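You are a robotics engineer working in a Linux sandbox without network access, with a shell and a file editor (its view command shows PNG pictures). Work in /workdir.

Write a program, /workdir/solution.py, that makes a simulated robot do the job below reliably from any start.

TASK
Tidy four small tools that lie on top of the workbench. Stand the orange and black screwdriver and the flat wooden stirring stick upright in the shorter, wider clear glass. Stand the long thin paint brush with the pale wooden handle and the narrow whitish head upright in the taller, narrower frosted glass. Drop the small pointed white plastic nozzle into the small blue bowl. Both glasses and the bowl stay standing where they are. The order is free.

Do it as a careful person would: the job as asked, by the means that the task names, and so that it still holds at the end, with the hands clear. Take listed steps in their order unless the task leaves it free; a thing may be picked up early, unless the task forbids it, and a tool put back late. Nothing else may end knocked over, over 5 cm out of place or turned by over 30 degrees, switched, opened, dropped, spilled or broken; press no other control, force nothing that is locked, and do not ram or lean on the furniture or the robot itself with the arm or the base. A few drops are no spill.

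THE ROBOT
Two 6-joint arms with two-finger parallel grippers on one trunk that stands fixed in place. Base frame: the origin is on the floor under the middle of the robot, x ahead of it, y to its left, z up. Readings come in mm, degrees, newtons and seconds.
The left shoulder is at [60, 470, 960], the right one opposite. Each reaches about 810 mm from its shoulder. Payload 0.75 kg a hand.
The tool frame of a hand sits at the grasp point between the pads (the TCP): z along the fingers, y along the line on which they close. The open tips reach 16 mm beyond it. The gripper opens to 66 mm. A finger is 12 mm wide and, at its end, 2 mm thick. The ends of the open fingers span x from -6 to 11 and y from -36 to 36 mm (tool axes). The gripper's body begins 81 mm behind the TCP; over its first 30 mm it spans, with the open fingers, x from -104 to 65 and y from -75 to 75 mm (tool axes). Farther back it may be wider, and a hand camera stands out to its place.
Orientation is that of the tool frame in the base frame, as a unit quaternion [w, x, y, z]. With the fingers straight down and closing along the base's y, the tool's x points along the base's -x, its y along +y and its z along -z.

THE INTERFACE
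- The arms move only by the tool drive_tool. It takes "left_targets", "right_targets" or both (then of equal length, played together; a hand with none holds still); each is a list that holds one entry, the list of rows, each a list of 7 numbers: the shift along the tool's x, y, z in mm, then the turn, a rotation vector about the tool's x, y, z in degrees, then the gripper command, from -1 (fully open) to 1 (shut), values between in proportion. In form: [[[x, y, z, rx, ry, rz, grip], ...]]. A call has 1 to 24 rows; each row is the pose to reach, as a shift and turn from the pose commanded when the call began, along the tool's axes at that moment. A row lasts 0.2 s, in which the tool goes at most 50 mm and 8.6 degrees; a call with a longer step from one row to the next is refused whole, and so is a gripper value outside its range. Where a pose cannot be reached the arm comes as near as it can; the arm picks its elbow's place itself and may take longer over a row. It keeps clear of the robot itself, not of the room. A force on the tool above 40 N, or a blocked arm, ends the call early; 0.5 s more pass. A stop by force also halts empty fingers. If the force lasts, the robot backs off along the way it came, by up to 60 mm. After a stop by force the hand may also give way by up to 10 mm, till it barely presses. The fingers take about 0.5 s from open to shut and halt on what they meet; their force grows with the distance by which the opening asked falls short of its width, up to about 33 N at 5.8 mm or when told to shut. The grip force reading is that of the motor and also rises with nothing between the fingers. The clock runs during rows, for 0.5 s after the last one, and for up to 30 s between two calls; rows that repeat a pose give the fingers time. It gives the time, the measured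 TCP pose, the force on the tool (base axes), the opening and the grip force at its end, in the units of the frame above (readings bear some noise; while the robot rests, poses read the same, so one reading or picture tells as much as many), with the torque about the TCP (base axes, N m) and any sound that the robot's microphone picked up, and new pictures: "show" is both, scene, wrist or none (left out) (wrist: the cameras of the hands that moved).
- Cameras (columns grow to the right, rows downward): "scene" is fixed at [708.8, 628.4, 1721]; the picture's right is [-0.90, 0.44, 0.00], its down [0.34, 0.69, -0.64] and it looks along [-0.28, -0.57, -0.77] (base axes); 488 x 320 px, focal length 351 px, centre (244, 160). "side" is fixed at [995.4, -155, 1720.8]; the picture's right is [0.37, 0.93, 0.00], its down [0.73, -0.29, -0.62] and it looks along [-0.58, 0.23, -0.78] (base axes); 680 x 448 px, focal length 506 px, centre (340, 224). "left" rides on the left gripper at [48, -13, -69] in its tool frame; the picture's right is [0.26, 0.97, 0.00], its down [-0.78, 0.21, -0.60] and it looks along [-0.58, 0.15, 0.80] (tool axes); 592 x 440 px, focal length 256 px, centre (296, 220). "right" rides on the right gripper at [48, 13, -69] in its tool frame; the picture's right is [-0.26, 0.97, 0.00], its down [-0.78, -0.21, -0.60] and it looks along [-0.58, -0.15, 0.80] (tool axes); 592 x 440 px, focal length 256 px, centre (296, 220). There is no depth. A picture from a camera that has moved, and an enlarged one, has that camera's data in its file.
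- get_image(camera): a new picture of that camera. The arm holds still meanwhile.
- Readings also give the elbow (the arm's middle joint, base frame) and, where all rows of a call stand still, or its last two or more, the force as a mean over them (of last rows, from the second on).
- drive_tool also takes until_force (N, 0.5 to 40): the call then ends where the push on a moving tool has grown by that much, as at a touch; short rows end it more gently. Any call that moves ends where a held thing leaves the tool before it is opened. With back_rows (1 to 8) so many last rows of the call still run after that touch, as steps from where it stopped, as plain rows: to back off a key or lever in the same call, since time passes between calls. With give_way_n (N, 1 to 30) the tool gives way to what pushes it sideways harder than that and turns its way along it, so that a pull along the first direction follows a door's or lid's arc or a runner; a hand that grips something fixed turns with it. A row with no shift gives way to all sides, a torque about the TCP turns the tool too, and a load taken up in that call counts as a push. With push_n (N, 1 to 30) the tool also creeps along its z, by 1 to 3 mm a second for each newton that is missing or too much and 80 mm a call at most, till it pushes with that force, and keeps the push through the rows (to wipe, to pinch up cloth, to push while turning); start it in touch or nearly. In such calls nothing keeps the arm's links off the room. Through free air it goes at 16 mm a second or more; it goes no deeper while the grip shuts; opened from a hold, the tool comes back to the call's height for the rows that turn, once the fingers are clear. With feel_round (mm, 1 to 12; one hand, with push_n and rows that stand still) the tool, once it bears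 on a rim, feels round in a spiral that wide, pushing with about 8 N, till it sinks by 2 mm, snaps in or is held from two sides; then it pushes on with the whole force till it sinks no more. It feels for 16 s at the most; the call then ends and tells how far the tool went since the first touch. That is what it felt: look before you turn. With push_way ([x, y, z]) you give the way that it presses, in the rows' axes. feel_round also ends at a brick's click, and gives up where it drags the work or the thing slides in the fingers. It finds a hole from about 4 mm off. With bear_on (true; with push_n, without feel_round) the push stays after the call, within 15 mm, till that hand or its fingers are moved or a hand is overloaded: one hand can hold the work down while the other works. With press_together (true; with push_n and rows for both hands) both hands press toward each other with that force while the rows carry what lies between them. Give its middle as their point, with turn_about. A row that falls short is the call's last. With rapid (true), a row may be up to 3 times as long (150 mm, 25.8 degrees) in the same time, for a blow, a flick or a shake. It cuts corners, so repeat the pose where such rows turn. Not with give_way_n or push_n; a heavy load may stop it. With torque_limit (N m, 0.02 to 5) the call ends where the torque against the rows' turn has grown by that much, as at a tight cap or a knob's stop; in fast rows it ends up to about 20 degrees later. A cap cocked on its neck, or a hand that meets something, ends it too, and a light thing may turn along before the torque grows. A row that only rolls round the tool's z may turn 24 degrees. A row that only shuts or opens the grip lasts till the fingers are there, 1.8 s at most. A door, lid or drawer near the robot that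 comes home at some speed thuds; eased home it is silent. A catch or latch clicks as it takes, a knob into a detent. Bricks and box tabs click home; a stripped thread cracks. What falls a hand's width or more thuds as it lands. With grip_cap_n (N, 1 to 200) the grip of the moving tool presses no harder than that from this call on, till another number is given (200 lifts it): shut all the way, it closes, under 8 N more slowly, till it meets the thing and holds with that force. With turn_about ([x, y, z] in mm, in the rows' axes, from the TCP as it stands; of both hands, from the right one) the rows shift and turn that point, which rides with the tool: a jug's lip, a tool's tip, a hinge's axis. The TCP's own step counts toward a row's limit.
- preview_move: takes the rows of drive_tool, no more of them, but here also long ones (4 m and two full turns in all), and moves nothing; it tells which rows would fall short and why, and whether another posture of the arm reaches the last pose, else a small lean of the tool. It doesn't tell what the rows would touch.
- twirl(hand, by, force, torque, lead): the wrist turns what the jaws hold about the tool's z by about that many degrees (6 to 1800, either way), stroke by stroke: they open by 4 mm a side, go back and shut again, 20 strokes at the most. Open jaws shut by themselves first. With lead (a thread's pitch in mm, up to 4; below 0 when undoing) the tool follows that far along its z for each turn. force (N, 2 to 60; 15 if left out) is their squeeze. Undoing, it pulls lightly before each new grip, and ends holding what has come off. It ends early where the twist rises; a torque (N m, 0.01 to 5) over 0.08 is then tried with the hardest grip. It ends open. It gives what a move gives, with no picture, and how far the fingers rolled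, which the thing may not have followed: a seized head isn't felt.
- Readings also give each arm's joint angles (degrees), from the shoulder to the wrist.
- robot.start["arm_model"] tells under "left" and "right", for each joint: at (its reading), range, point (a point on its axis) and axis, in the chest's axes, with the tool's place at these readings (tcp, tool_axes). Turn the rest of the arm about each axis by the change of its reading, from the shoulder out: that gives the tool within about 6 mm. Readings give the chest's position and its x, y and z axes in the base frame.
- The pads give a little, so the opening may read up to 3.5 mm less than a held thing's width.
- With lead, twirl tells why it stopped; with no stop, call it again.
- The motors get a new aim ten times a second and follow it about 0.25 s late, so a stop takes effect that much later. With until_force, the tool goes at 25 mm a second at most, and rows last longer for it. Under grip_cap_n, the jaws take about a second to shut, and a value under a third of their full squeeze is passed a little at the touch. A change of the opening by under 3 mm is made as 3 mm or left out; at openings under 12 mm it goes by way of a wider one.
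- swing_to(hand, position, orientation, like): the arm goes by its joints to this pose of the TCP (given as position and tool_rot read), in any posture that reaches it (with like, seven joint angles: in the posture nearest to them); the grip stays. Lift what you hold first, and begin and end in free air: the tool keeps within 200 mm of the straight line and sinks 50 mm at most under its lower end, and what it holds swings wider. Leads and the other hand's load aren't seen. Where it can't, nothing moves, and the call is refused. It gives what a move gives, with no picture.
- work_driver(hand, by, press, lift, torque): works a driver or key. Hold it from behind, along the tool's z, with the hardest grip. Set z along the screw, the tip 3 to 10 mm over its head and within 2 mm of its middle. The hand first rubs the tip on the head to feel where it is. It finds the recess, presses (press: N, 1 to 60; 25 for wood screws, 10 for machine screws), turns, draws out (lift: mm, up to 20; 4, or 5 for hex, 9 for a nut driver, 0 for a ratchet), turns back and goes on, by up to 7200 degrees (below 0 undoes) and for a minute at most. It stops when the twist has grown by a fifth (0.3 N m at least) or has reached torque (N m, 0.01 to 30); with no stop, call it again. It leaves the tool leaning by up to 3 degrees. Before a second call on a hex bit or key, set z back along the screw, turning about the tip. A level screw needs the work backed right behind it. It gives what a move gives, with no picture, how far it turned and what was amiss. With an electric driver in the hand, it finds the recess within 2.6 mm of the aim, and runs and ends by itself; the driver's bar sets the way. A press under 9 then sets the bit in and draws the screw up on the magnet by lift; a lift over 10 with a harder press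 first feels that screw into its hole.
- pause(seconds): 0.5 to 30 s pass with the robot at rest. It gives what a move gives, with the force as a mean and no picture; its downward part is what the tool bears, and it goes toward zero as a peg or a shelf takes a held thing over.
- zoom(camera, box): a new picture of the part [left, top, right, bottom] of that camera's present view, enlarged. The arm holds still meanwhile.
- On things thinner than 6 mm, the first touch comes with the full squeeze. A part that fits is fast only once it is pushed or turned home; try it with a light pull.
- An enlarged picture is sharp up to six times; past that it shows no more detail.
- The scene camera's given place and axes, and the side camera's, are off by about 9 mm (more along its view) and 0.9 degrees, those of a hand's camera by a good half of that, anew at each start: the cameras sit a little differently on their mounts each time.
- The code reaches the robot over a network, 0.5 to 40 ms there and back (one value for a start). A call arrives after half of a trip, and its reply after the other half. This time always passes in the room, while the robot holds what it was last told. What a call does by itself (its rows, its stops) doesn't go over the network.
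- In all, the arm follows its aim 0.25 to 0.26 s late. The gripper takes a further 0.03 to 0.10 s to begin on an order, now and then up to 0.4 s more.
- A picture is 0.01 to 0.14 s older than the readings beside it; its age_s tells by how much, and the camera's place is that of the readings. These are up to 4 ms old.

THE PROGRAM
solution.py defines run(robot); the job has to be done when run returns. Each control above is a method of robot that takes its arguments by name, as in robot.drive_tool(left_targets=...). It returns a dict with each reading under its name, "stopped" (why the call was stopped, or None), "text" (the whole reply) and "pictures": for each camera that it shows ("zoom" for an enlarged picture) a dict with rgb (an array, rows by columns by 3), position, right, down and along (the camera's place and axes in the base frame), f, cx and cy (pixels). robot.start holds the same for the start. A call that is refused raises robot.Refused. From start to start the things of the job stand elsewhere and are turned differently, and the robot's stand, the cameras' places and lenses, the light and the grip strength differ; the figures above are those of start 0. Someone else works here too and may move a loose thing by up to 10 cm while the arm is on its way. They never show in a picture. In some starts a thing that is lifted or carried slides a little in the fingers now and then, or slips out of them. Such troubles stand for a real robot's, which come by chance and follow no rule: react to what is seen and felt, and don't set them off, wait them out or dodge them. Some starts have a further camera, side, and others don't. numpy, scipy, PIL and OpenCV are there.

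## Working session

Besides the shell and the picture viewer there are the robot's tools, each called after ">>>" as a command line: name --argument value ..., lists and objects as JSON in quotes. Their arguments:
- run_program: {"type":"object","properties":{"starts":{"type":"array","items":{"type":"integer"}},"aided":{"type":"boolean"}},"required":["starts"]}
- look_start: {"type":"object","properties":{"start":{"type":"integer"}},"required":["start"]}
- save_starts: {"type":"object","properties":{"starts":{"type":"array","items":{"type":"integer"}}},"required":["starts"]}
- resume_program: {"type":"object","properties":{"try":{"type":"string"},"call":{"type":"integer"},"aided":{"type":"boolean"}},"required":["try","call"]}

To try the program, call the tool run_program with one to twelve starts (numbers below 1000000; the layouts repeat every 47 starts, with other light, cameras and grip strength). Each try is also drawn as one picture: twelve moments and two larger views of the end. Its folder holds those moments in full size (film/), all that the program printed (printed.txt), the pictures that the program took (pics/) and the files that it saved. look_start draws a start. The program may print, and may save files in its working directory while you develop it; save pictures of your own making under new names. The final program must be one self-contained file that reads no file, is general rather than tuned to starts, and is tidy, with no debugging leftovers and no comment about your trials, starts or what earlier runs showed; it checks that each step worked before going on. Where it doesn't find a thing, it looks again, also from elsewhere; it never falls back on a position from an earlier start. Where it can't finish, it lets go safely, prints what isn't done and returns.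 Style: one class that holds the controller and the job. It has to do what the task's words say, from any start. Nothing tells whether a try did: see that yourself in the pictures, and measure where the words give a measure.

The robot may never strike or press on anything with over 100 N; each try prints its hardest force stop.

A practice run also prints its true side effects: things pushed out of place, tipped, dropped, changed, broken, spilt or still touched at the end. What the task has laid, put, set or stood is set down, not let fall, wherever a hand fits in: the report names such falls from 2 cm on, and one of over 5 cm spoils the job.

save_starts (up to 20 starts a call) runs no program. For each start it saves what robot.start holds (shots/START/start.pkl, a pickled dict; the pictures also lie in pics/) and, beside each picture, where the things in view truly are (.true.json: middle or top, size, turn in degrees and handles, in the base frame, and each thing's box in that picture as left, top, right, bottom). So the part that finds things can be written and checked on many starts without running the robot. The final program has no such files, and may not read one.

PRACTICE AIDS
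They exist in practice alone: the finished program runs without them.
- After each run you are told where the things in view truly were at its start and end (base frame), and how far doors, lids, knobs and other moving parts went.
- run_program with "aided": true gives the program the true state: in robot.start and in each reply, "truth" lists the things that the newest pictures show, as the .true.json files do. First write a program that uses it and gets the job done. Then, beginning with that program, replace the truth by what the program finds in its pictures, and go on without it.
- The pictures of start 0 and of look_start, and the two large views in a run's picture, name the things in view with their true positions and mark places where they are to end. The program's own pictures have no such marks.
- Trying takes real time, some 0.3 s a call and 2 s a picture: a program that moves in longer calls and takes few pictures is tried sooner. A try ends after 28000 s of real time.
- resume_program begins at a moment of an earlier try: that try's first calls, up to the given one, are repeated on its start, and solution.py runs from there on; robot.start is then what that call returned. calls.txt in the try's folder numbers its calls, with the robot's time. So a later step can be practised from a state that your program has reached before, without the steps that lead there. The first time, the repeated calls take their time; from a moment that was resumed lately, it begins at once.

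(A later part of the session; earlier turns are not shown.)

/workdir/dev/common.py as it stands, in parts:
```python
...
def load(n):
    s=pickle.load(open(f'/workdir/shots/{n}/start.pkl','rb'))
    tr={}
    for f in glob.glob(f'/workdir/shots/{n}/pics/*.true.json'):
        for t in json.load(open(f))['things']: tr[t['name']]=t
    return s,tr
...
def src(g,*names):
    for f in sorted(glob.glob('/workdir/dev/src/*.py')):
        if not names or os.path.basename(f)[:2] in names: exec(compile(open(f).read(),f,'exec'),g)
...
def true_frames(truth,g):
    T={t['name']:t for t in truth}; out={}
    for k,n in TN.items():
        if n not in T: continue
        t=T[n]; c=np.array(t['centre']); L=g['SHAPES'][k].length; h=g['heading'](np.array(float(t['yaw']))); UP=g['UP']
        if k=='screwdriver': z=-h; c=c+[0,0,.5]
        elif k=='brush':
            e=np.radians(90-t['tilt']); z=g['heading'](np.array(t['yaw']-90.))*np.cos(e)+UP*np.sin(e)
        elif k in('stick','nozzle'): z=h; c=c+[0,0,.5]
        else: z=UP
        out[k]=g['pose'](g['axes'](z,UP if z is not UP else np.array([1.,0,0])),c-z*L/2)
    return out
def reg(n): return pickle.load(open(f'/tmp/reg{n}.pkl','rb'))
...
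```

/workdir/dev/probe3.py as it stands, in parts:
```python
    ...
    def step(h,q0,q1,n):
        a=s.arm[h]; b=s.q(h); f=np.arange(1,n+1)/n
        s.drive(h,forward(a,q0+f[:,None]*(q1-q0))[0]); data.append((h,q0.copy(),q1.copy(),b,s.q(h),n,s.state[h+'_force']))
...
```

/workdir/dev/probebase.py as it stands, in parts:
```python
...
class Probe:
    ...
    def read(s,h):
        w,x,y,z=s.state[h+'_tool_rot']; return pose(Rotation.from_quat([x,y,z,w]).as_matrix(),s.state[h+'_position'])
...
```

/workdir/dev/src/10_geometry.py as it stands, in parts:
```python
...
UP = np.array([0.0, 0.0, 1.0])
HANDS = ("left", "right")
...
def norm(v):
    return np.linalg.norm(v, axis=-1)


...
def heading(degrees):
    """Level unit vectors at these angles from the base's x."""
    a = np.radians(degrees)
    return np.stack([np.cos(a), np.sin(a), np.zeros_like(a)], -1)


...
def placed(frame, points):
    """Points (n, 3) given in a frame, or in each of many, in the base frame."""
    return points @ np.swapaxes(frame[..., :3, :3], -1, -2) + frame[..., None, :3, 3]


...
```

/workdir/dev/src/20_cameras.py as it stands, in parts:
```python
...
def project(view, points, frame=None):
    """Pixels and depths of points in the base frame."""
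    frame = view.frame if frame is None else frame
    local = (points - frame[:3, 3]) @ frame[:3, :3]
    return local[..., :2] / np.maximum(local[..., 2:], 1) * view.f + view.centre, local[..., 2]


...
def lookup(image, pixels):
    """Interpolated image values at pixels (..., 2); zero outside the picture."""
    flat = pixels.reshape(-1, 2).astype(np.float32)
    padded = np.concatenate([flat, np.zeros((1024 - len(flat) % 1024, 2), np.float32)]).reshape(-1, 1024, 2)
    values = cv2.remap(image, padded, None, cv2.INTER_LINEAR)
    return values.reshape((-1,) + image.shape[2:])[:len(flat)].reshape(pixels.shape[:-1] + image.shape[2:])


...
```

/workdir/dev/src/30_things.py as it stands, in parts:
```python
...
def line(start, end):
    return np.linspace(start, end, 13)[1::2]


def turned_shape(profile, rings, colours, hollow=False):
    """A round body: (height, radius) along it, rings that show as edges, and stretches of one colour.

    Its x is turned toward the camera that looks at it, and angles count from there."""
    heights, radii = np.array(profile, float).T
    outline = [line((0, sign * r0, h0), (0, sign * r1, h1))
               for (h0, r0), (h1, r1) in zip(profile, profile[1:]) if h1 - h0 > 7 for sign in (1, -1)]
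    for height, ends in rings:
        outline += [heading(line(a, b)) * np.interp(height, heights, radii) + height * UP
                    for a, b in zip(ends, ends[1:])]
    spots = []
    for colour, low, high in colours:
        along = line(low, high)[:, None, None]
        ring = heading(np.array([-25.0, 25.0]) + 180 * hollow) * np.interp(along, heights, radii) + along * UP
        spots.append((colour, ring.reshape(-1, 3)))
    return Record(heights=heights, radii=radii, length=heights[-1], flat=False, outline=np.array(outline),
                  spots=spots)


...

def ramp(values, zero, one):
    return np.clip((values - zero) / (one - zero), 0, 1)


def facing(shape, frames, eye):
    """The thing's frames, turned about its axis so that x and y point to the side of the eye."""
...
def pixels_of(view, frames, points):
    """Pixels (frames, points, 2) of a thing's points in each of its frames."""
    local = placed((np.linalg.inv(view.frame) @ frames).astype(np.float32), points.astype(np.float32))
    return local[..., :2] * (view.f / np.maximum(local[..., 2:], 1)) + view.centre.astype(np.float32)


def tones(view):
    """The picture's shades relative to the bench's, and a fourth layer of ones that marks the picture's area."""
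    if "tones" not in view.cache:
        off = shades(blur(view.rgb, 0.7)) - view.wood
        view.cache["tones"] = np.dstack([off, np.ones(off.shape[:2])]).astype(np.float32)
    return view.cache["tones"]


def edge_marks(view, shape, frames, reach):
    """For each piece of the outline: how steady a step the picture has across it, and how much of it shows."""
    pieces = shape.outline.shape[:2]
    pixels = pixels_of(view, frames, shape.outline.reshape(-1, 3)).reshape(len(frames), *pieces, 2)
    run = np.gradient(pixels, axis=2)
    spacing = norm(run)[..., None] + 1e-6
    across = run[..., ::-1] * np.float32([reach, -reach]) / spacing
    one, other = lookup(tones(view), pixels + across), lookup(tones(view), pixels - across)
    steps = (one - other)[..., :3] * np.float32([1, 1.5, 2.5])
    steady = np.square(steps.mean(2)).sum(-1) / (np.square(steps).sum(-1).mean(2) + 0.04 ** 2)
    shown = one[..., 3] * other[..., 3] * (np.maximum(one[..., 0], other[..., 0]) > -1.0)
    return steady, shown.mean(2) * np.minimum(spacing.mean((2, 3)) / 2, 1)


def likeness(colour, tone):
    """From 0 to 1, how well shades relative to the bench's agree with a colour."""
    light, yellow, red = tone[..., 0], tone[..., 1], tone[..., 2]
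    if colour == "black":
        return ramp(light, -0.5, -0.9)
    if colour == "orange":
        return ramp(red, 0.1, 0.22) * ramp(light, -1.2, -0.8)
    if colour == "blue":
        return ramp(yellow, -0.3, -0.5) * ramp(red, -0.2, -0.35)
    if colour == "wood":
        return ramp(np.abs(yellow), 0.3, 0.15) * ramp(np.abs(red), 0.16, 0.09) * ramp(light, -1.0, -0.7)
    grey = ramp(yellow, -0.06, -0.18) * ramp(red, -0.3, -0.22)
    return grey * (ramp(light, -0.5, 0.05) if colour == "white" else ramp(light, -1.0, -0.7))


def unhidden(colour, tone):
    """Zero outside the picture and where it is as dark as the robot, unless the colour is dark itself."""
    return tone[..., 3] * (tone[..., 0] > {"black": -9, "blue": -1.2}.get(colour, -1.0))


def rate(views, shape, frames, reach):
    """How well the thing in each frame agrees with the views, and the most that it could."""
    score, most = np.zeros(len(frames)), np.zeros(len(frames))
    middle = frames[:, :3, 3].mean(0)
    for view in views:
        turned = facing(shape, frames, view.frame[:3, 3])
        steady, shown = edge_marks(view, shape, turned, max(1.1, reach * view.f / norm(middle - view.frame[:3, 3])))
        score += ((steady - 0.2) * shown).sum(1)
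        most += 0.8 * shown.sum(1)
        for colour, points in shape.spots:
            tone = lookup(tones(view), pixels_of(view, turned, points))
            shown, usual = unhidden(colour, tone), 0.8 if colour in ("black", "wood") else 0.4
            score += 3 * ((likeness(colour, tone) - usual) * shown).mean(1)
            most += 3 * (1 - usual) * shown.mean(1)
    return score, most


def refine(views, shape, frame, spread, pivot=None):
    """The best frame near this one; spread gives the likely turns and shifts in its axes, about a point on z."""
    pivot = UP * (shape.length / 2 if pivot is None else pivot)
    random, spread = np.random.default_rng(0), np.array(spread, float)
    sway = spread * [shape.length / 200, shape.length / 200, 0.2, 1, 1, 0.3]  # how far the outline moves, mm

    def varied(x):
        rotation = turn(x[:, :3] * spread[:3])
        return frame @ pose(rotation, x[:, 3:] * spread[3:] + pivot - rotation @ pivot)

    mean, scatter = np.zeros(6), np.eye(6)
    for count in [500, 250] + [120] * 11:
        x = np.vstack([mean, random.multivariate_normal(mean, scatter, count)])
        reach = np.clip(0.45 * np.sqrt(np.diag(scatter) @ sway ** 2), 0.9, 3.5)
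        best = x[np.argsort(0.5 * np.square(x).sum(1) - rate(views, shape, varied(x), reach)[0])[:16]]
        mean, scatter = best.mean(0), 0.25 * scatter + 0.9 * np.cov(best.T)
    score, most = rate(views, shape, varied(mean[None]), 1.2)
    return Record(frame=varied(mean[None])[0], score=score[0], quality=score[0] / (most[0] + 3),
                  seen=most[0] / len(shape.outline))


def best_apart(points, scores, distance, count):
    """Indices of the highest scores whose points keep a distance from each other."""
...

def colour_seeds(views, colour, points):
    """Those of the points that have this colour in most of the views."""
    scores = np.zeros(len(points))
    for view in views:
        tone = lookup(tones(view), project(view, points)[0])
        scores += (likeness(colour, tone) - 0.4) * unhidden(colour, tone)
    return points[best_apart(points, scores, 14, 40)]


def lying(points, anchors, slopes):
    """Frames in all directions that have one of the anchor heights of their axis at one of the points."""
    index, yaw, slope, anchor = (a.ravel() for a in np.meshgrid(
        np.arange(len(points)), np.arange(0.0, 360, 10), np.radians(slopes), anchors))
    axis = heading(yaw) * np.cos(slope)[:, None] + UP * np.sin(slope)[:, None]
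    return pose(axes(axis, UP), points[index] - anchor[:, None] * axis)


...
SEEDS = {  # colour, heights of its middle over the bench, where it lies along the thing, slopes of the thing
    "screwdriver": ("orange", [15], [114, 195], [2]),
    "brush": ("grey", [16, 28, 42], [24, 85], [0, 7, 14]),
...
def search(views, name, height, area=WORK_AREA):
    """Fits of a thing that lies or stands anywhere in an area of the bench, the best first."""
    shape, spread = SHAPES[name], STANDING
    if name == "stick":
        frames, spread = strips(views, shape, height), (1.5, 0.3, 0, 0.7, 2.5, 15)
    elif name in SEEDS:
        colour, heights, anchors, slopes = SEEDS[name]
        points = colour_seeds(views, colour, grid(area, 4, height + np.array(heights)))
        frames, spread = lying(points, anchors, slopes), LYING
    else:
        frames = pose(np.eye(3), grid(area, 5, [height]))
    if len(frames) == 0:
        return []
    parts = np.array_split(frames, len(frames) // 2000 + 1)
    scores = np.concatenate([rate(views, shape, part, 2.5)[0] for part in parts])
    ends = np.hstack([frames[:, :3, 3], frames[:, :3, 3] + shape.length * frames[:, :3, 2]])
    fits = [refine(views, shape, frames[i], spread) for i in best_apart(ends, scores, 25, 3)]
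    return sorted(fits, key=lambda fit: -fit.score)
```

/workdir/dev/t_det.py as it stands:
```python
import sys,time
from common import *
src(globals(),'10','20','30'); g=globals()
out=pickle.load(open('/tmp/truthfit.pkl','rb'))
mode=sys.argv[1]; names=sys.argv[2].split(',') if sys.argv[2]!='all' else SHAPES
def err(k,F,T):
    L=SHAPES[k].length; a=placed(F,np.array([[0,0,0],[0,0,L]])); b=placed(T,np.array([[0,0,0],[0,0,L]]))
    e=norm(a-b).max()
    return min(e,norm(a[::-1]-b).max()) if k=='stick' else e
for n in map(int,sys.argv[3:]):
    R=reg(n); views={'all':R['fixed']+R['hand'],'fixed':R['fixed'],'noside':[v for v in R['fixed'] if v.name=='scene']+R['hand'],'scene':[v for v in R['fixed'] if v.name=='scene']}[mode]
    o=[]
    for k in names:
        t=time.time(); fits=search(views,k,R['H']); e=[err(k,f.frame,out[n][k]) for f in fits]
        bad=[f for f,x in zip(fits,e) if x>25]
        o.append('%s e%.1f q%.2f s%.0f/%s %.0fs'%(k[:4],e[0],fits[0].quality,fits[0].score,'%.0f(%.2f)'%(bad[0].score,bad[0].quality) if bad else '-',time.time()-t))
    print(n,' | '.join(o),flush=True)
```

View /workdir/dev/a.png

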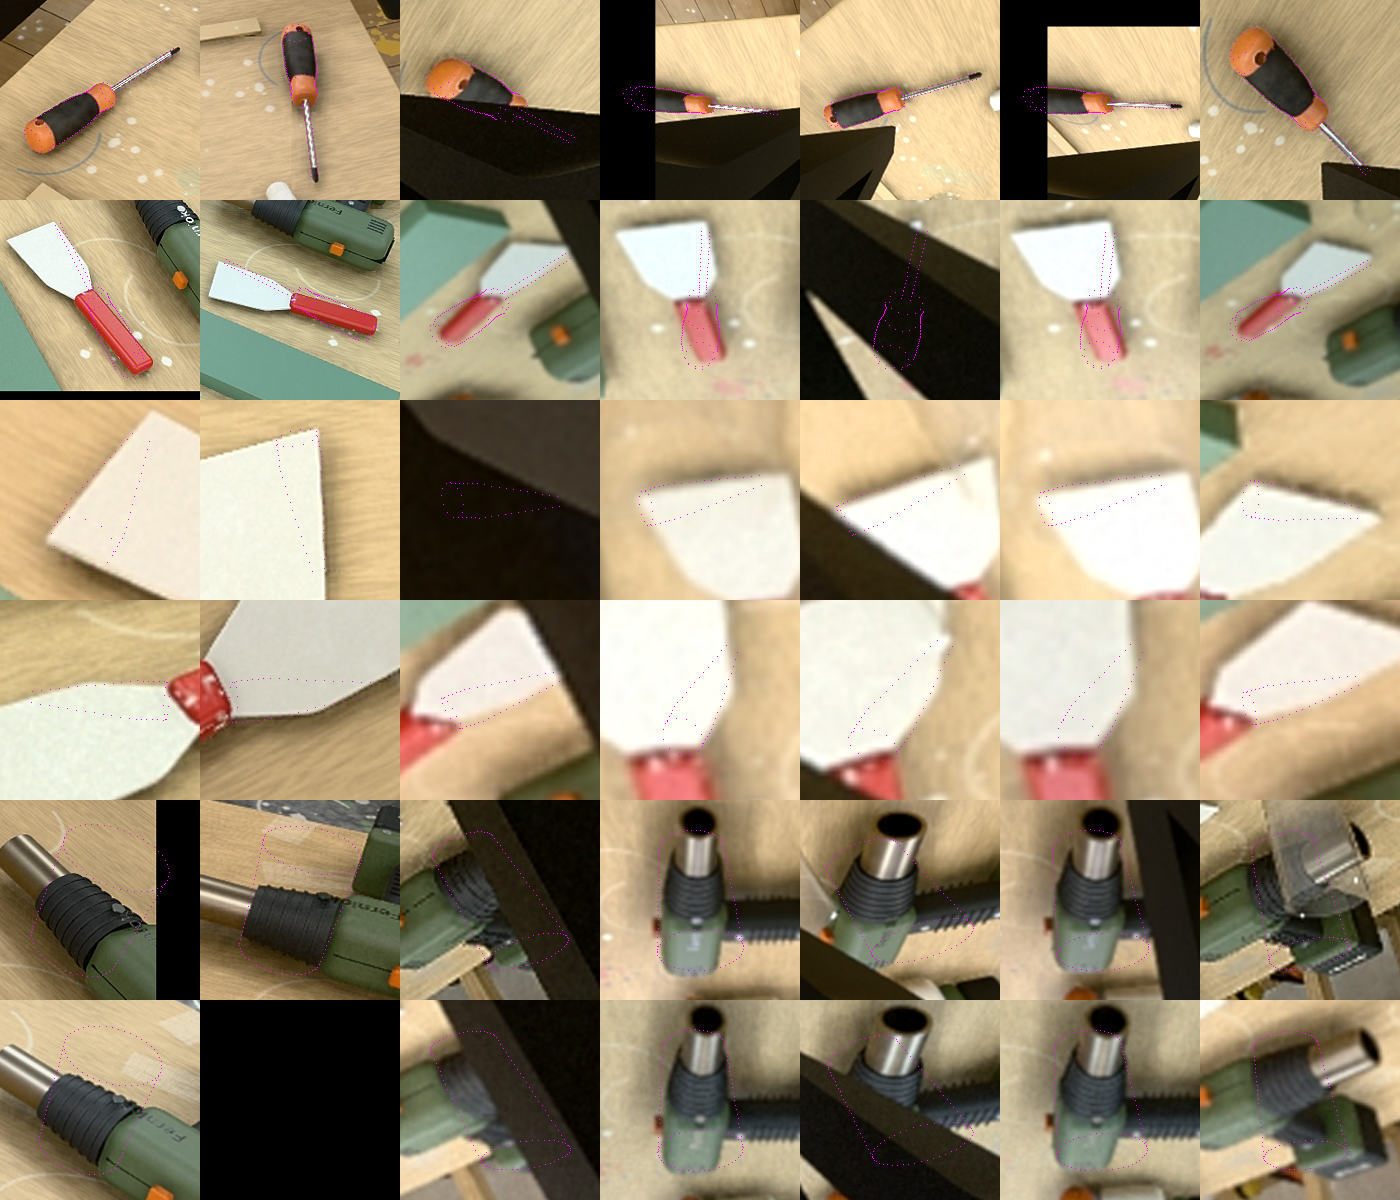

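```bash
cd /workdir/dev; cat > t_prof.py <<'EOF'
from common import *
src(globals(),'10','20','30'); g=globals()
out=pickle.load(open('/tmp/truthfit.pkl','rb'))
np.set_printoptions(precision=0)
offs=np.arange(-8,6.1,1)
for k in('clear glass','frosted glass'):
    S=SHAPES[k]; acc={}
    for n in range(1,13):
        R=reg(n); views=R['fixed']+R['hand']; F=refine(views,S,out[n][k],(0,0,0,1,1,.5)).frame
        for v in views:
            Ff=facing(S,F[None],v.frame[:3,3]); r=lambda h:np.interp(h,S.heights,S.radii); H=S.length
            groups={'side low':[(a,h) for a in(-90,90) for h in np.linspace(8,H/2,8)],'side high':[(a,h) for a in(-90,90) for h in np.linspace(H/2,H-5,8)],
              'base':[(a,0) for a in np.linspace(-70,70,16)],'rim back':[(a,H) for a in np.linspace(110,250,16)],'rim front':[(a,H) for a in np.linspace(-70,70,16)]}
            for gname,pts in groups.items():
                P=np.array([[heading(np.array(float(a)))*(r(h)+o)+h*UP for o in offs] for a,h in pts])
                t=lookup(tones(v),pixels_of(v,Ff,P.reshape(-1,3)))[0].reshape(len(pts),len(offs),4)
                ok=(t[...,3].min(1)>.99)&(t[...,0].min(1)>-.8)
                acc.setdefault((gname,v.name in HANDS),[]).append(t[ok]-t[ok][:,-3:].mean(1,keepdims=True))
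    print(k,offs)
    for key,t in sorted(acc.items()):
        t=np.concatenate(t); m=np.median(t,0)*100; print('%-22s'%str(key),'L',m[:,0].astype(int),'Y',m[:,1].astype(int))
EOF
python t_prof.py
```

```text
clear glass [-8. -7. -6. -5. -4. -3. -2. -1.  0.  1.  2.  3.  4.  5.  6.]
('base', False)        L [-15 -16 -17 -18 -19 -18 -14  -8  -4  -1  -1   0   0   0   0] Y [-1 -1  0  0  0  1  1  0  0  0  0  0  0  0  0]
('base', True)         L [-14 -14 -15 -15 -14 -12 -10  -7  -4  -2  -1   0   0   0   0] Y [-1  0  0  0  1  1  0  0  0  0  0  0  0  0  0]
('rim back', False)    L [-3 -3 -3 -3 -3 -2 -2 -1 -2 -1  0  0  0  0  0] Y [ 0  0  0  0  0  0 -1 -1  0  0  0  0  0  0  0]
('rim back', True)     L [-2 -2 -2 -2 -2 -1 -1 -1  0  0  0  0  0  0  0] Y [0 0 0 0 0 0 0 0 0 0 0 0 0 0 0]
('rim front', False)   L [6 5 5 5 5 4 2 2 1 0 0 0 0 0 0] Y [ 0  0  0  0  0  0 -1 -1 -1  0  0  0  0  0  0]
('rim front', True)    L [4 4 4 4 4 3 2 2 1 0 0 0 0 0 0] Y [0 0 0 0 0 0 0 0 0 0 0 0 0 0 0]
('side high', False)   L [-10 -13 -16 -22 -30 -29 -23 -21 -21  -9   0   0   0   0   0] Y [0 0 1 2 4 4 2 2 3 0 0 0 0 0 0]
('side high', True)    L [ -9 -11 -14 -18 -22 -25 -24 -20 -16 -10  -4   0   0   0   0] Y [1 1 2 3 4 5 5 4 3 1 0 0 0 0 0]
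('side low', False)    L [-18 -22 -25 -29 -32 -31 -29 -37 -34 -11   0   0   0   0   0] Y [ 0  0  1  3  4  4  3  4  4  0 -1  0  0  0  0]
('side low', True)     L [-14 -17 -21 -25 -28 -29 -27 -25 -21 -13  -5  -1   0   0   0] Y [0 1 2 3 4 4 4 4 3 1 0 0 0 0 0]
frosted glass [-8. -7. -6. -5. -4. -3. -2. -1.  0.  1.  2.  3.  4.  5.  6.]
('base', False)        L [-10 -10 -10 -11 -12 -12  -9  -6  -3  -1  -1   0   0   0   0] Y [-6 -5 -4 -3 -1  0  0  0  0  0  0  0  0  0  0]
('base', True)         L [-8 -8 -8 -9 -8 -8 -7 -5 -3 -1 -1  0  0  0  0] Y [-4 -4 -3 -2 -1  0  0  0  0  0  0  0  0  0  0]
('rim back', False)    L [ 0  0  0 -1 -1  0  1  0  0  0  0  0  0  0  0] Y [-5 -5 -4 -4 -5 -5 -5 -4 -3 -1  0  0  0  0  0]
('rim back', True)     L [-1 -1  0  0  0  0  0  0  0  0  0  0  0  0  0] Y [-2 -2 -2 -2 -2 -2 -2 -2 -1 -1  0  0  0  0  0]
('rim front', False)   L [1 1 1 1 1 1 1 1 2 2 0 0 0 0 0] Y [ 0  0  1  1  0  0  0 -2 -3 -2 -1  0  0  0  0]
('rim front', True)    L [2 2 2 2 2 2 2 3 2 1 1 0 0 0 0] Y [ 0  0  0  0  0  0 -1 -1 -1 -1 -1  0  0  0  0]
('side high', False)   L [ -5  -6  -7  -8 -11 -12 -12 -11 -11  -4   0   0   0   0   0] Y [-6 -5 -5 -4 -3 -2 -1  0  0  0  0  0  0  0  0]
('side high', True)    L [ -7  -8  -8  -9 -10 -12 -12 -11  -9  -5  -1   0   0   0   0] Y [-4 -4 -3 -3 -2 -1  0  0  0  0  0  0  0  0  0]
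('side low', False)    L [ -7  -8  -9 -11 -15 -19 -24 -29 -25  -7   0   0   0   0   0] Y [-6 -5 -5 -4 -2 -1  0  0  0 -1 -1  0  0  0  0]
('side low', True)     L [ -9  -9 -10 -12 -15 -18 -20 -21 -17  -9  -3   0   0   0   0] Y [-4 -4 -3 -3 -2  0  0  1  1  0  0  0  0  0  0]
```

```bash
cd /workdir/dev; python - <<'EOF'
s=open('src/30_things.py').read()
a=s.index('def turned_shape'); b=s.index('def ramp')
s=s[:a]+'''def turned_shape(profile, rings, colours, glass=False):
    """A round body from (height, radius) pairs, arcs that show as edges, and stretches of one colour.

    Its x is turned toward the camera, and angles count from there. The outline runs anticlockwise."""
    heights, radii = np.array(profile, float).T

    def surface(height, angle, beyond=0.0):
        return heading(angle) * (np.interp(height, heights, radii) + beyond)[..., None] + np.multiply.outer(height, UP)

    sides = [line(low, high) for low, high in zip(heights, heights[1:]) if high - low > 7]
    outline = [surface(side, 90.0) for side in sides] + [surface(side[::-1], -90.0) for side in sides]
    outline += [surface(height, line(a, b)) for height, ends in rings for a, b in zip(ends, ends[1:])]
    spots = [(colour, np.concatenate([surface(line(low, high), angle, *beyond) for angle in angles]))
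             for colour, low, high, angles, *beyond in colours]
    return Record(heights=heights, radii=radii, length=heights[-1], flat=False, glass=glass,
                  outline=np.array(outline), spots=spots)


def flat_shape(length, width, thickness):
    """A wooden strip with its x across its faces."""
    x, y, cuts = thickness / 2, width / 2, np.linspace(0, length, 9)
    outline = [line((a, b, low), (a, b, high)) for low, high in zip(cuts, cuts[1:])
               for a, b in ((x, y), (x, -y), (-x, y))]
    outline += [line((a, -y, end), (a, y, end)) for end in (0, length) for a in (x, -x)]
    spots = [("wood", np.concatenate([line((x, b, 0), (x, b, length)) for b in (-y / 2, y / 2)]))]
    return Record(heights=cuts, radii=np.full(len(cuts), y), length=length, flat=True, glass=False,
                  thickness=thickness, outline=np.array(outline), spots=spots)


def glass_shape(foot_radius, rim_radius, height):
    return turned_shape(np.linspace((0, foot_radius), (height, rim_radius), 6).tolist(),
                        [(1.0, (-80, -40, 0, 40, 80)), (height, (110, 180, 250))],
                        [("wood", 10, height - 10, (-40, 40))], glass=True)


FRONT, ROUND, FACE = (-70, 70), (-90, 90, 270), (-25, 25)
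SHAPES = {
    "screwdriver": turned_shape(
        [(0, 1.5), (4, 3), (34, 3), (68, 3), (101, 3), (103, 11.5), (109, 13.5), (119, 12.3), (127, 13), (139, 15),
         (154, 16.3), (174, 16.5), (194, 16), (201, 13), (204, 9)],
        [(103, ROUND), (127, FRONT), (189, FRONT), (201, ROUND)],
        [("black", 2, 14, FACE), ("grey", 20, 95, FACE), ("orange", 106, 124, FACE), ("black", 132, 184, FACE),
         ("orange", 191, 201, FACE)]),
    "brush": turned_shape(
        [(0, 7), (4, 10.5), (26, 12), (48, 13), (74, 13), (100, 13), (124, 13), (126, 10), (160, 8), (190, 8.5),
         (220, 9), (250, 7), (280, 4), (285, 2)],
        [(2, ROUND), (48, FRONT), (124, ROUND), (283, ROUND)],
        [("white", 4, 46, FACE), ("grey", 52, 120, FACE), ("wood", 130, 200, FACE), ("wood", 200, 280, FACE)]),
    "stick": flat_shape(280, 24, 5),
    "nozzle": turned_shape(
        [(0, 7.7), (13, 7.7), (34, 4.9), (56, 2)], [(0.0, ROUND)],
        [("white", 2, 26, FACE), ("white", 26, 52, FACE), ("other", 0, 56, (90,), 5), ("other", 0, 56, (-90,), 5),
         ("other", -16, -8, FACE)]),
    "clear glass": glass_shape(31, 36, 98),
    "frosted glass": glass_shape(29, 31.5, 115),
    "bowl": turned_shape([(0, 30), (7, 42), (14, 49), (21, 54), (28, 58), (35, 61), (42, 63), (44, 63)],
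                         [(43.0, range(0, 361, 30))], [("blue", 15, 35, (130, 180, 230))]),
}


'''+s[b:]
s=s.replace('''    steady = np.square(steps.mean(2)).sum(-1) / (np.square(steps).sum(-1).mean(2) + 0.04 ** 2)
''','''    step = steps.mean(2)
    steady = np.square(step).sum(-1) / (np.square(steps).sum(-1).mean(2) + 0.04 ** 2)
    if shape.glass:  # a glass dims what is behind it, but only a little
        steady *= (step[..., 0] + step[..., 1] < 0) * ramp(norm(step), 0.9, 0.5)
''')
s=s.replace('''        return ramp(red, 0.1, 0.22) * ramp(light, -1.2, -0.8)
''','''        return ramp(red, 0.1, 0.22) * ramp(yellow, -0.1, 0.08) * ramp(light, -1.2, -0.8)
''')
s=s.replace('''    grey = ramp(yellow, -0.06, -0.18) * ramp(red, -0.3, -0.22)
    return grey * (ramp(light, -0.5, 0.05) if colour == "white" else ramp(light, -1.0, -0.7))
''','''    grey = ramp(yellow, -0.06, -0.18) * ramp(red, -0.3, -0.22) * ramp(light, -1.0, -0.7)
    white = grey * ramp(light, -0.5, 0.05)
    return {"grey": grey, "white": white, "other": 1 - white}[colour]
''')
s=s.replace('("black", "wood") else','("black", "wood", "other") else')
a=s.index('def colour_seeds'); b=s.index('def lying')
s=s[:a]+'''def colour_seeds(views, colour, points):
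    """Those of the points around which most of the views have this colour."""
    scores, around = np.zeros(len(points)), points[:, None] + 5 * heading(np.array([0.0, 120, 240]))
    for view in views:
        tone = lookup(tones(view), project(view, around)[0])
        scores += ((likeness(colour, tone) - 0.3) * unhidden(colour, tone)).sum(1)
    return points[best_apart(points, scores, 9, 60)]


'''+s[b:]
s=s.replace("[114, 195], [2])","[114, 195], [2.7])").replace("scores, 25, 3)]","scores, 25, 4)]")
open('src/30_things.py','w').write(s)
c=open('common.py').read()
c=c.replace("if k=='screwdriver': z=-h; c=c+[0,0,.5]","if k=='screwdriver': z=g['unit'](-h+.047*UP); c=c+[0,0,-3.5]")
open('common.py','w').write(c)
EOF
export OMP_NUM_THREADS=1 OPENBLAS_NUM_THREADS=1; python t_stat.py | tail -16 | cut -c1-150; (python t_det.py all all 1 2 3 4 5 6 > /tmp/a.txt 2>&1 &  python t_det.py all all 7 8 9 10 11 12 > /tmp/b.txt 2>&1; wait); cat /tmp/a.txt /tmp/b.txt
```

```text
('brush', 0, 'white') 735 [0.04 0.12 0.19 0.25 0.3 ] [-0.32 -0.3  -0.26 -0.24 -0.21] [-0.14 -0.13 -0.12 -0.11 -0.1 ]
('brush', 1, 'grey') 792 [-0.28 -0.16  0.01  0.19  0.25] [-0.3  -0.28 -0.25 -0.21 -0.17] [-0.14 -0.13 -0.12 -0.09 -0.08]
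('brush', 2, 'wood') 804 [-0.23 -0.14  0.03  0.09  0.12] [-0.04 -0.01  0.01  0.09  0.12] [-0.02  0.01  0.02  0.05  0.06]
('brush', 3, 'wood') 742 [-0.28 -0.19  0.03  0.07  0.11] [-0.04 -0.01  0.02  0.09  0.13] [-0.01  0.01  0.02  0.04  0.06]
('stick', 0, 'wood') 860 [-0.08  0.01  0.07  0.11  0.15] [-0.07 -0.05 -0.03 -0.01  0.02] [-0.06 -0.04 -0.03 -0.02 -0.01]
('nozzle', 0, 'white') 740 [-0.31  0.11  0.19  0.25  0.31] [-0.32 -0.3  -0.27 -0.24 -0.2 ] [-0.14 -0.13 -0.12 -0.1  -0.08]
('nozzle', 1, 'white') 766 [-0.24  0.    0.15  0.23  0.3 ] [-0.31 -0.29 -0.26 -0.15 -0.03] [-0.14 -0.13 -0.11 -0.06 -0.01]
('nozzle', 2, 'other') 371 [-0.49 -0.38 -0.19 -0.05 -0.  ] [-0.04 -0.    0.03  0.06  0.1 ] [-0.01 -0.    0.01  0.02  0.03]
('nozzle', 3, 'other') 372 [-0.64 -0.4  -0.22 -0.08 -0.  ] [-0.05 -0.01  0.03  0.06  0.09] [-0.02 -0.    0.01  0.02  0.03]
('nozzle', 4, 'other') 756 [-0.34 -0.22 -0.1  -0.    0.04] [-0.17 -0.01  0.02  0.05  0.08] [-0.06 -0.    0.01  0.02  0.04]
('clear glass', 0, 'wood') 750 [-0.55 -0.3  -0.18 -0.07  0.19] [-0.26 -0.05 -0.    0.03  0.05] [-0.11 -0.05 -0.02 -0.01  0.01]
('frosted glass', 0, 'wood') 1002 [-0.47 -0.25 -0.15 -0.1  -0.02] [-0.19 -0.09 -0.04 -0.01  0.  ] [-0.09 -0.03 -0.01 -0.    0.01]
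('bowl', 0, 'blue') 1203 [-1.07 -1.   -0.81 -0.51 -0.14] [-0.83 -0.77 -0.67 -0.5  -0.39] [-0.81 -0.71 -0.58 -0.35 -0.21]
('bowl',) 2149 [-1.08 -0.94 -0.76 -0.58 -0.18] [-0.79 -0.75 -0.68 -0.53 -0.43] [-0.76 -0.68 -0.58 -0.4  -0.26]
('clear glass',) 1752 [-0.26 -0.15 -0.07 -0.01  0.05] [-0.13 -0.05 -0.01  0.01  0.03] [-0.09 -0.05 -0.02 -0.01 -0.  ]
('frosted glass',) 2443 [-0.34 -0.19 -0.12 -0.05  0.03] [-0.18 -0.12 -0.06 -0.02 -0.01] [-0.07 -0.04 -0.02 -0.01  0.  ]
1 scre e3.1 q0.70 s93/49(0.53) 3s | brus e2.2 q0.76 s109/88(0.62) 5s | stic e0.8 q0.76 s124/99(0.63) 2s | nozz e2.1 q0.86 s59/41(0.61) 1s | clea e0.1 q0.64 s39/26(0.32) 4s | fros e0.9 q0.58 s50/16(0.26) 5s | bowl e1.7 q0.84 s64/- 4s
2 scre e1.9 q0.66 s95/35(0.27) 3s | brus e2.3 q0.76 s118/- 5s | stic e1.4 q0.73 s137/54(0.40) 3s | nozz e2.9 q0.88 s54/33(0.43) 1s | clea e2.0 q0.56 s36/23(0.30) 5s | fros e1.4 q0.50 s43/18(0.26) 4s | bowl e4.6 q0.81 s56/- 3s
3 scre e0.7 q0.77 s137/53(0.33) 2s | brus e3.1 q0.76 s106/- 5s | stic e2.6 q0.79 s99/62(0.70) 3s | nozz e1.9 q0.87 s54/42(0.46) 2s | clea e0.9 q0.55 s41/24(0.29) 6s | fros e1.3 q0.43 s38/19(0.27) 5s | bowl e2.1 q0.83 s58/- 4s
4 scre e3.0 q0.72 s88/26(0.29) 3s | brus e4.5 q0.76 s103/- 5s | stic e2.4 q0.78 s105/59(0.46) 2s | nozz e2.0 q0.83 s61/43(0.60) 1s | clea e0.9 q0.61 s43/26(0.31) 4s | fros e2.1 q0.57 s52/23(0.31) 4s | bowl e1.0 q0.83 s58/- 3s
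5 scre e1.9 q0.77 s86/35(0.56) 3s | brus e2.7 q0.78 s106/- 5s | stic e1.0 q0.79 s113/68(0.44) 2s | nozz e3.0 q0.84 s35/34(0.51) 1s | clea e0.8 q0.63 s36/25(0.28) 4s | fros e1.3 q0.58 s55/14(0.25) 4s | bowl e2.9 q0.84 s60/- 3s
6 scre e1.3 q0.74 s108/43(0.29) 2s | brus e3.7 q0.75 s113/- 5s | stic e1.8 q0.67 s95/52(0.43) 2s | nozz e2.8 q0.76 s50/37(0.50) 1s | clea e1.4 q0.59 s41/22(0.28) 4s | fros e0.8 q0.58 s47/20(0.28) 4s | bowl e2.1 q0.82 s56/- 3s
7 scre e3.6 q0.75 s110/49(0.46) 3s | brus e3.8 q0.78 s113/- 5s | stic e0.9 q0.80 s104/73(0.46) 2s | nozz e2.8 q0.84 s45/36(0.44) 1s | clea e0.6 q0.63 s48/27(0.34) 4s | fros e1.3 q0.59 s51/22(0.26) 5s | bowl e2.9 q0.85 s52/- 4s
8 scre e3.2 q0.73 s91/36(0.29) 3s | brus e2.8 q0.78 s108/75(0.54) 5s | stic e2.1 q0.75 s97/69(0.45) 3s | nozz e3.2 q0.89 s52/37(0.43) 1s | clea e1.0 q0.56 s34/27(0.32) 5s | fros e1.6 q0.52 s47/22(0.31) 4s | bowl e2.2 q0.83 s61/- 3s
9 scre e3.2 q0.66 s72/33(0.41) 3s | brus e3.2 q0.76 s104/60(0.35) 6s | stic e2.9 q0.73 s97/66(0.45) 3s | nozz e2.9 q0.87 s61/38(0.43) 1s | clea e1.1 q0.63 s50/27(0.33) 5s | fros e1.6 q0.53 s47/23(0.28) 5s | bowl e2.1 q0.83 s55/19(0.26) 4s
10 scre e1.9 q0.75 s134/41(0.22) 2s | brus e3.5 q0.80 s115/- 5s | stic e0.8 q0.77 s110/83(0.53) 2s | nozz e3.0 q0.84 s62/39(0.54) 1s | clea e0.2 q0.68 s44/26(0.31) 4s | fros e0.5 q0.62 s55/17(0.25) 4s | bowl e0.8 q0.85 s61/- 3s
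11 scre e2.2 q0.72 s84/21(0.19) 2s | brus e3.1 q0.74 s98/55(0.32) 5s | stic e1.4 q0.75 s94/68(0.52) 2s | nozz e3.4 q0.82 s50/41(0.46) 1s | clea e0.6 q0.56 s31/25(0.28) 5s | fros e0.9 q0.46 s43/21(0.34) 5s | bowl e1.5 q0.84 s58/- 3s
12 scre e2.9 q0.55 s76/32(0.27) 2s | brus e1.0 q0.75 s110/- 5s | stic e1.4 q0.73 s94/78(0.51) 2s | nozz e3.0 q0.89 s54/41(0.43) 1s | clea e0.3 q0.65 s49/26(0.29) 4s | fros e1.1 q0.51 s50/23(0.27) 4s | bowl e1.2 q0.83 s59/- 3s
```

```bash
cd /workdir/dev; python - <<'EOF'
s=open('src/30_things.py').read()
s=s.replace('''    """How well the thing in each frame agrees with the views, and the most that it could."""
''','''    """How well the thing in each frame agrees with the views: as a sum, and as a share of what could be."""
''').replace("score, most = np.zeros(len(frames)), np.zeros(len(frames))","score, most = np.zeros(len(frames)), np.full(len(frames), 0.15 * len(shape.outline))").replace("    return score, most\n","    return score, score / most\n")
s=s.replace('''    score, most = rate(views, shape, varied(mean[None]), 1.2)
    return Record(frame=varied(mean[None])[0], score=score[0], quality=score[0] / (most[0] + 3),
                  seen=most[0] / len(shape.outline))''','''    score, quality = rate(views, shape, varied(mean[None]), 1.2)
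    return Record(frame=varied(mean[None])[0], score=score[0], quality=quality[0])''')
s=s.replace("scores = np.concatenate([rate(views, shape, part, 2.5)[0] for part in parts])","scores = np.concatenate([np.prod(np.maximum(rate(views, shape, part, 2.5), 0), 0) for part in parts])")
s=s.replace("key=lambda fit: -fit.score)","key=lambda fit: -fit.score * max(fit.quality, 0) ** 3)")
open('src/30_things.py','w').write(s)
EOF
cat > t_det.py <<'EOF'
import sys,time
from common import *
src(globals(),'10','20','30'); g=globals()
out=pickle.load(open('/tmp/truthfit.pkl','rb'))
names=sys.argv[2].split(',') if sys.argv[2]!='all' else SHAPES
def err(k,F,T):
    L=SHAPES[k].length; a=placed(F,np.array([[0,0,0],[0,0,L]])); b=placed(T,np.array([[0,0,0],[0,0,L]]))
    e=norm(a-b).max()
    return min(e,norm(a[::-1]-b).max()) if k=='stick' else e
for mode in sys.argv[1].split(','):
  res={k:[] for k in names}
  for n in range(1,13):
    R=reg(n); views={'all':R['fixed']+R['hand'],'fixed':R['fixed'],'noside':[v for v in R['fixed'] if v.name=='scene']+R['hand'],'scene':[v for v in R['fixed'] if v.name=='scene']}[mode]
    for k in names:
        fits=search(views,k,R['H']); e=[err(k,f.frame,out[n][k]) for f in fits]
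        bad=[f.quality for f,x in zip(fits,e) if x>25]
        res[k].append('%2.0f %2.0f/%2.0f'%(min(e[0],99),100*fits[0].quality,100*max(bad+[0])) if fits else 'none')
  print(mode)
  for k in names: print('%-6s'%k[:6],' | '.join(res[k]),flush=True)
EOF
export OMP_NUM_THREADS=1 OPENBLAS_NUM_THREADS=1; (python t_det.py fixed,scene all > /tmp/a.txt 2>&1 &  python t_det.py noside all > /tmp/b.txt 2>&1; wait); cat /tmp/a.txt /tmp/b.txt
```

```text
fixed
screwd  3 67/54 |  2 69/23 |  2 73/36 |  2 73/22 |  4 74/62 |  2 73/30 |  4 77/46 |  4 69/49 |  3 68/44 |  2 72/45 |  2 69/ 0 |  4 70/37
brush   2 72/66 |  2 70/51 |  2 72/61 |  6 76/64 |  3 76/62 |  5 67/50 | 27 75/75 |  3 73/59 |  2 73/ 0 |  3 76/53 |  4 70/62 |  8 69/ 0
stick   1 78/63 |  2 61/35 |  1 78/62 |  2 83/44 |  1 80/33 |  1 75/61 |  2 84/66 |  2 76/38 |  2 69/44 |  1 79/30 |  1 75/45 |  2 74/46
nozzle  2 86/54 |  3 87/52 |  2 85/59 |  3 88/59 |  6 80/66 |  4 63/44 |  1 90/61 |  3 91/51 |  2 88/60 |  3 90/73 |  4 80/53 |  7 82/57
clear   0 67/31 |  2 71/22 |  1 66/20 |  1 68/33 |  1 73/28 |  1 53/27 |  1 76/33 |  1 58/25 |  1 67/26 |  0 73/43 |  1 57/25 |  1 66/26
froste  1 63/36 |  2 48/16 |  1 56/36 |  2 60/30 |  1 61/28 |  1 55/27 |  2 70/34 |  2 56/23 |  2 61/59 |  1 64/19 |  1 44/21 |  2 43/23
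bowl    1 82/ 0 |  2 83/14 |  2 81/ 0 |  4 86/ 0 |  3 81/ 0 |  1 83/38 |  3 84/ 0 |  1 80/ 0 |  2 86/ 0 |  1 86/ 0 |  1 86/26 |  1 83/28
scene
screwd  7 64/52 |  4 72/43 |  6 66/38 |  3 66/34 |  8 65/53 |  4 65/57 |  6 73/54 |  6 68/37 | 10 72/35 |  6 70/42 |  7 66/57 |  6 68/44
brush  32 63/63 | 17 64/56 | 51 68/68 | 41 74/74 | 30 68/68 | 99 37/37 | 41 72/72 | 26 71/71 | 12 70/63 |  5 71/71 |  4 64/59 | 34 64/64
stick   2 71/50 | 99 36/36 |  3 74/49 |  2 77/65 |  1 76/50 |  1 69/64 |  2 79/51 |  2 75/57 |  2 53/41 |  1 79/53 |  1 71/65 |  2 73/63
nozzle  4 84/68 |  5 83/52 |  3 85/48 | 99 81/81 |  3 85/59 | 99 63/63 |  0 86/63 |  7 89/59 |  3 80/69 |  1 85/56 |  4 85/60 |  7 79/55
clear   1 67/43 |  1 69/33 |  1 69/47 |  1 61/48 |  1 67/32 |  3 50/27 |  1 71/39 |  1 58/32 |  2 70/26 |  2 69/28 |  1 46/36 |  1 64/37
froste  2 63/49 |  2 65/32 |  3 52/39 |  2 68/30 |  3 61/31 |  2 56/30 |  2 65/31 |  8 42/18 |  2 58/38 |  2 64/28 |  1 54/41 |  4 48/31
bowl    1 79/31 |  4 78/37 |  2 78/ 0 |  1 80/43 |  3 75/42 |  2 76/39 |  3 78/37 |  2 79/50 |  2 82/22 |  2 78/44 |  2 80/47 |  1 80/37
noside
screwd  2 69/54 |  3 67/34 |  1 76/35 |  3 70/37 |  2 75/58 |  2 73/30 |  4 74/45 |  3 74/30 |  3 67/40 |  2 75/ 0 |  2 73/38 |  3 51/28
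brush   2 75/66 |  3 76/ 0 |  3 75/56 |  5 75/56 |  3 76/55 |  4 75/ 0 |  4 77/ 0 |  3 77/61 | 13 76/71 |  4 79/67 |  3 73/36 |  1 74/ 0
stick   1 74/68 |  1 73/67 |  3 77/69 |  3 74/65 |  1 77/65 |  2 64/59 |  1 77/71 |  2 76/65 |  3 70/69 |  1 77/50 |  1 73/71 |  1 72/52
nozzle  2 88/65 |  3 90/48 |  2 91/53 |  3 83/63 |  3 88/54 |  3 74/57 |  3 85/56 |  3 91/61 |  3 88/55 |  3 84/57 |  3 87/49 |  3 91/57
clear   0 64/34 |  1 51/37 |  1 54/38 |  1 59/45 |  0 59/31 |  1 59/30 |  1 60/41 |  1 56/39 |  1 64/34 |  0 66/35 |  1 52/44 |  0 65/33
froste  1 55/30 |  1 56/29 |  1 41/32 |  2 56/39 |  1 57/29 |  1 59/31 |  1 56/26 |  2 50/35 |  2 51/32 |  1 61/33 |  1 50/43 |  1 53/31
bowl    1 85/ 0 |  6 81/ 0 |  2 84/42 |  1 83/ 0 |  3 85/ 0 |  2 82/ 0 |  3 87/ 0 |  2 85/46 |  2 83/32 |  1 86/ 0 |  2 83/49 |  1 85/ 0
```

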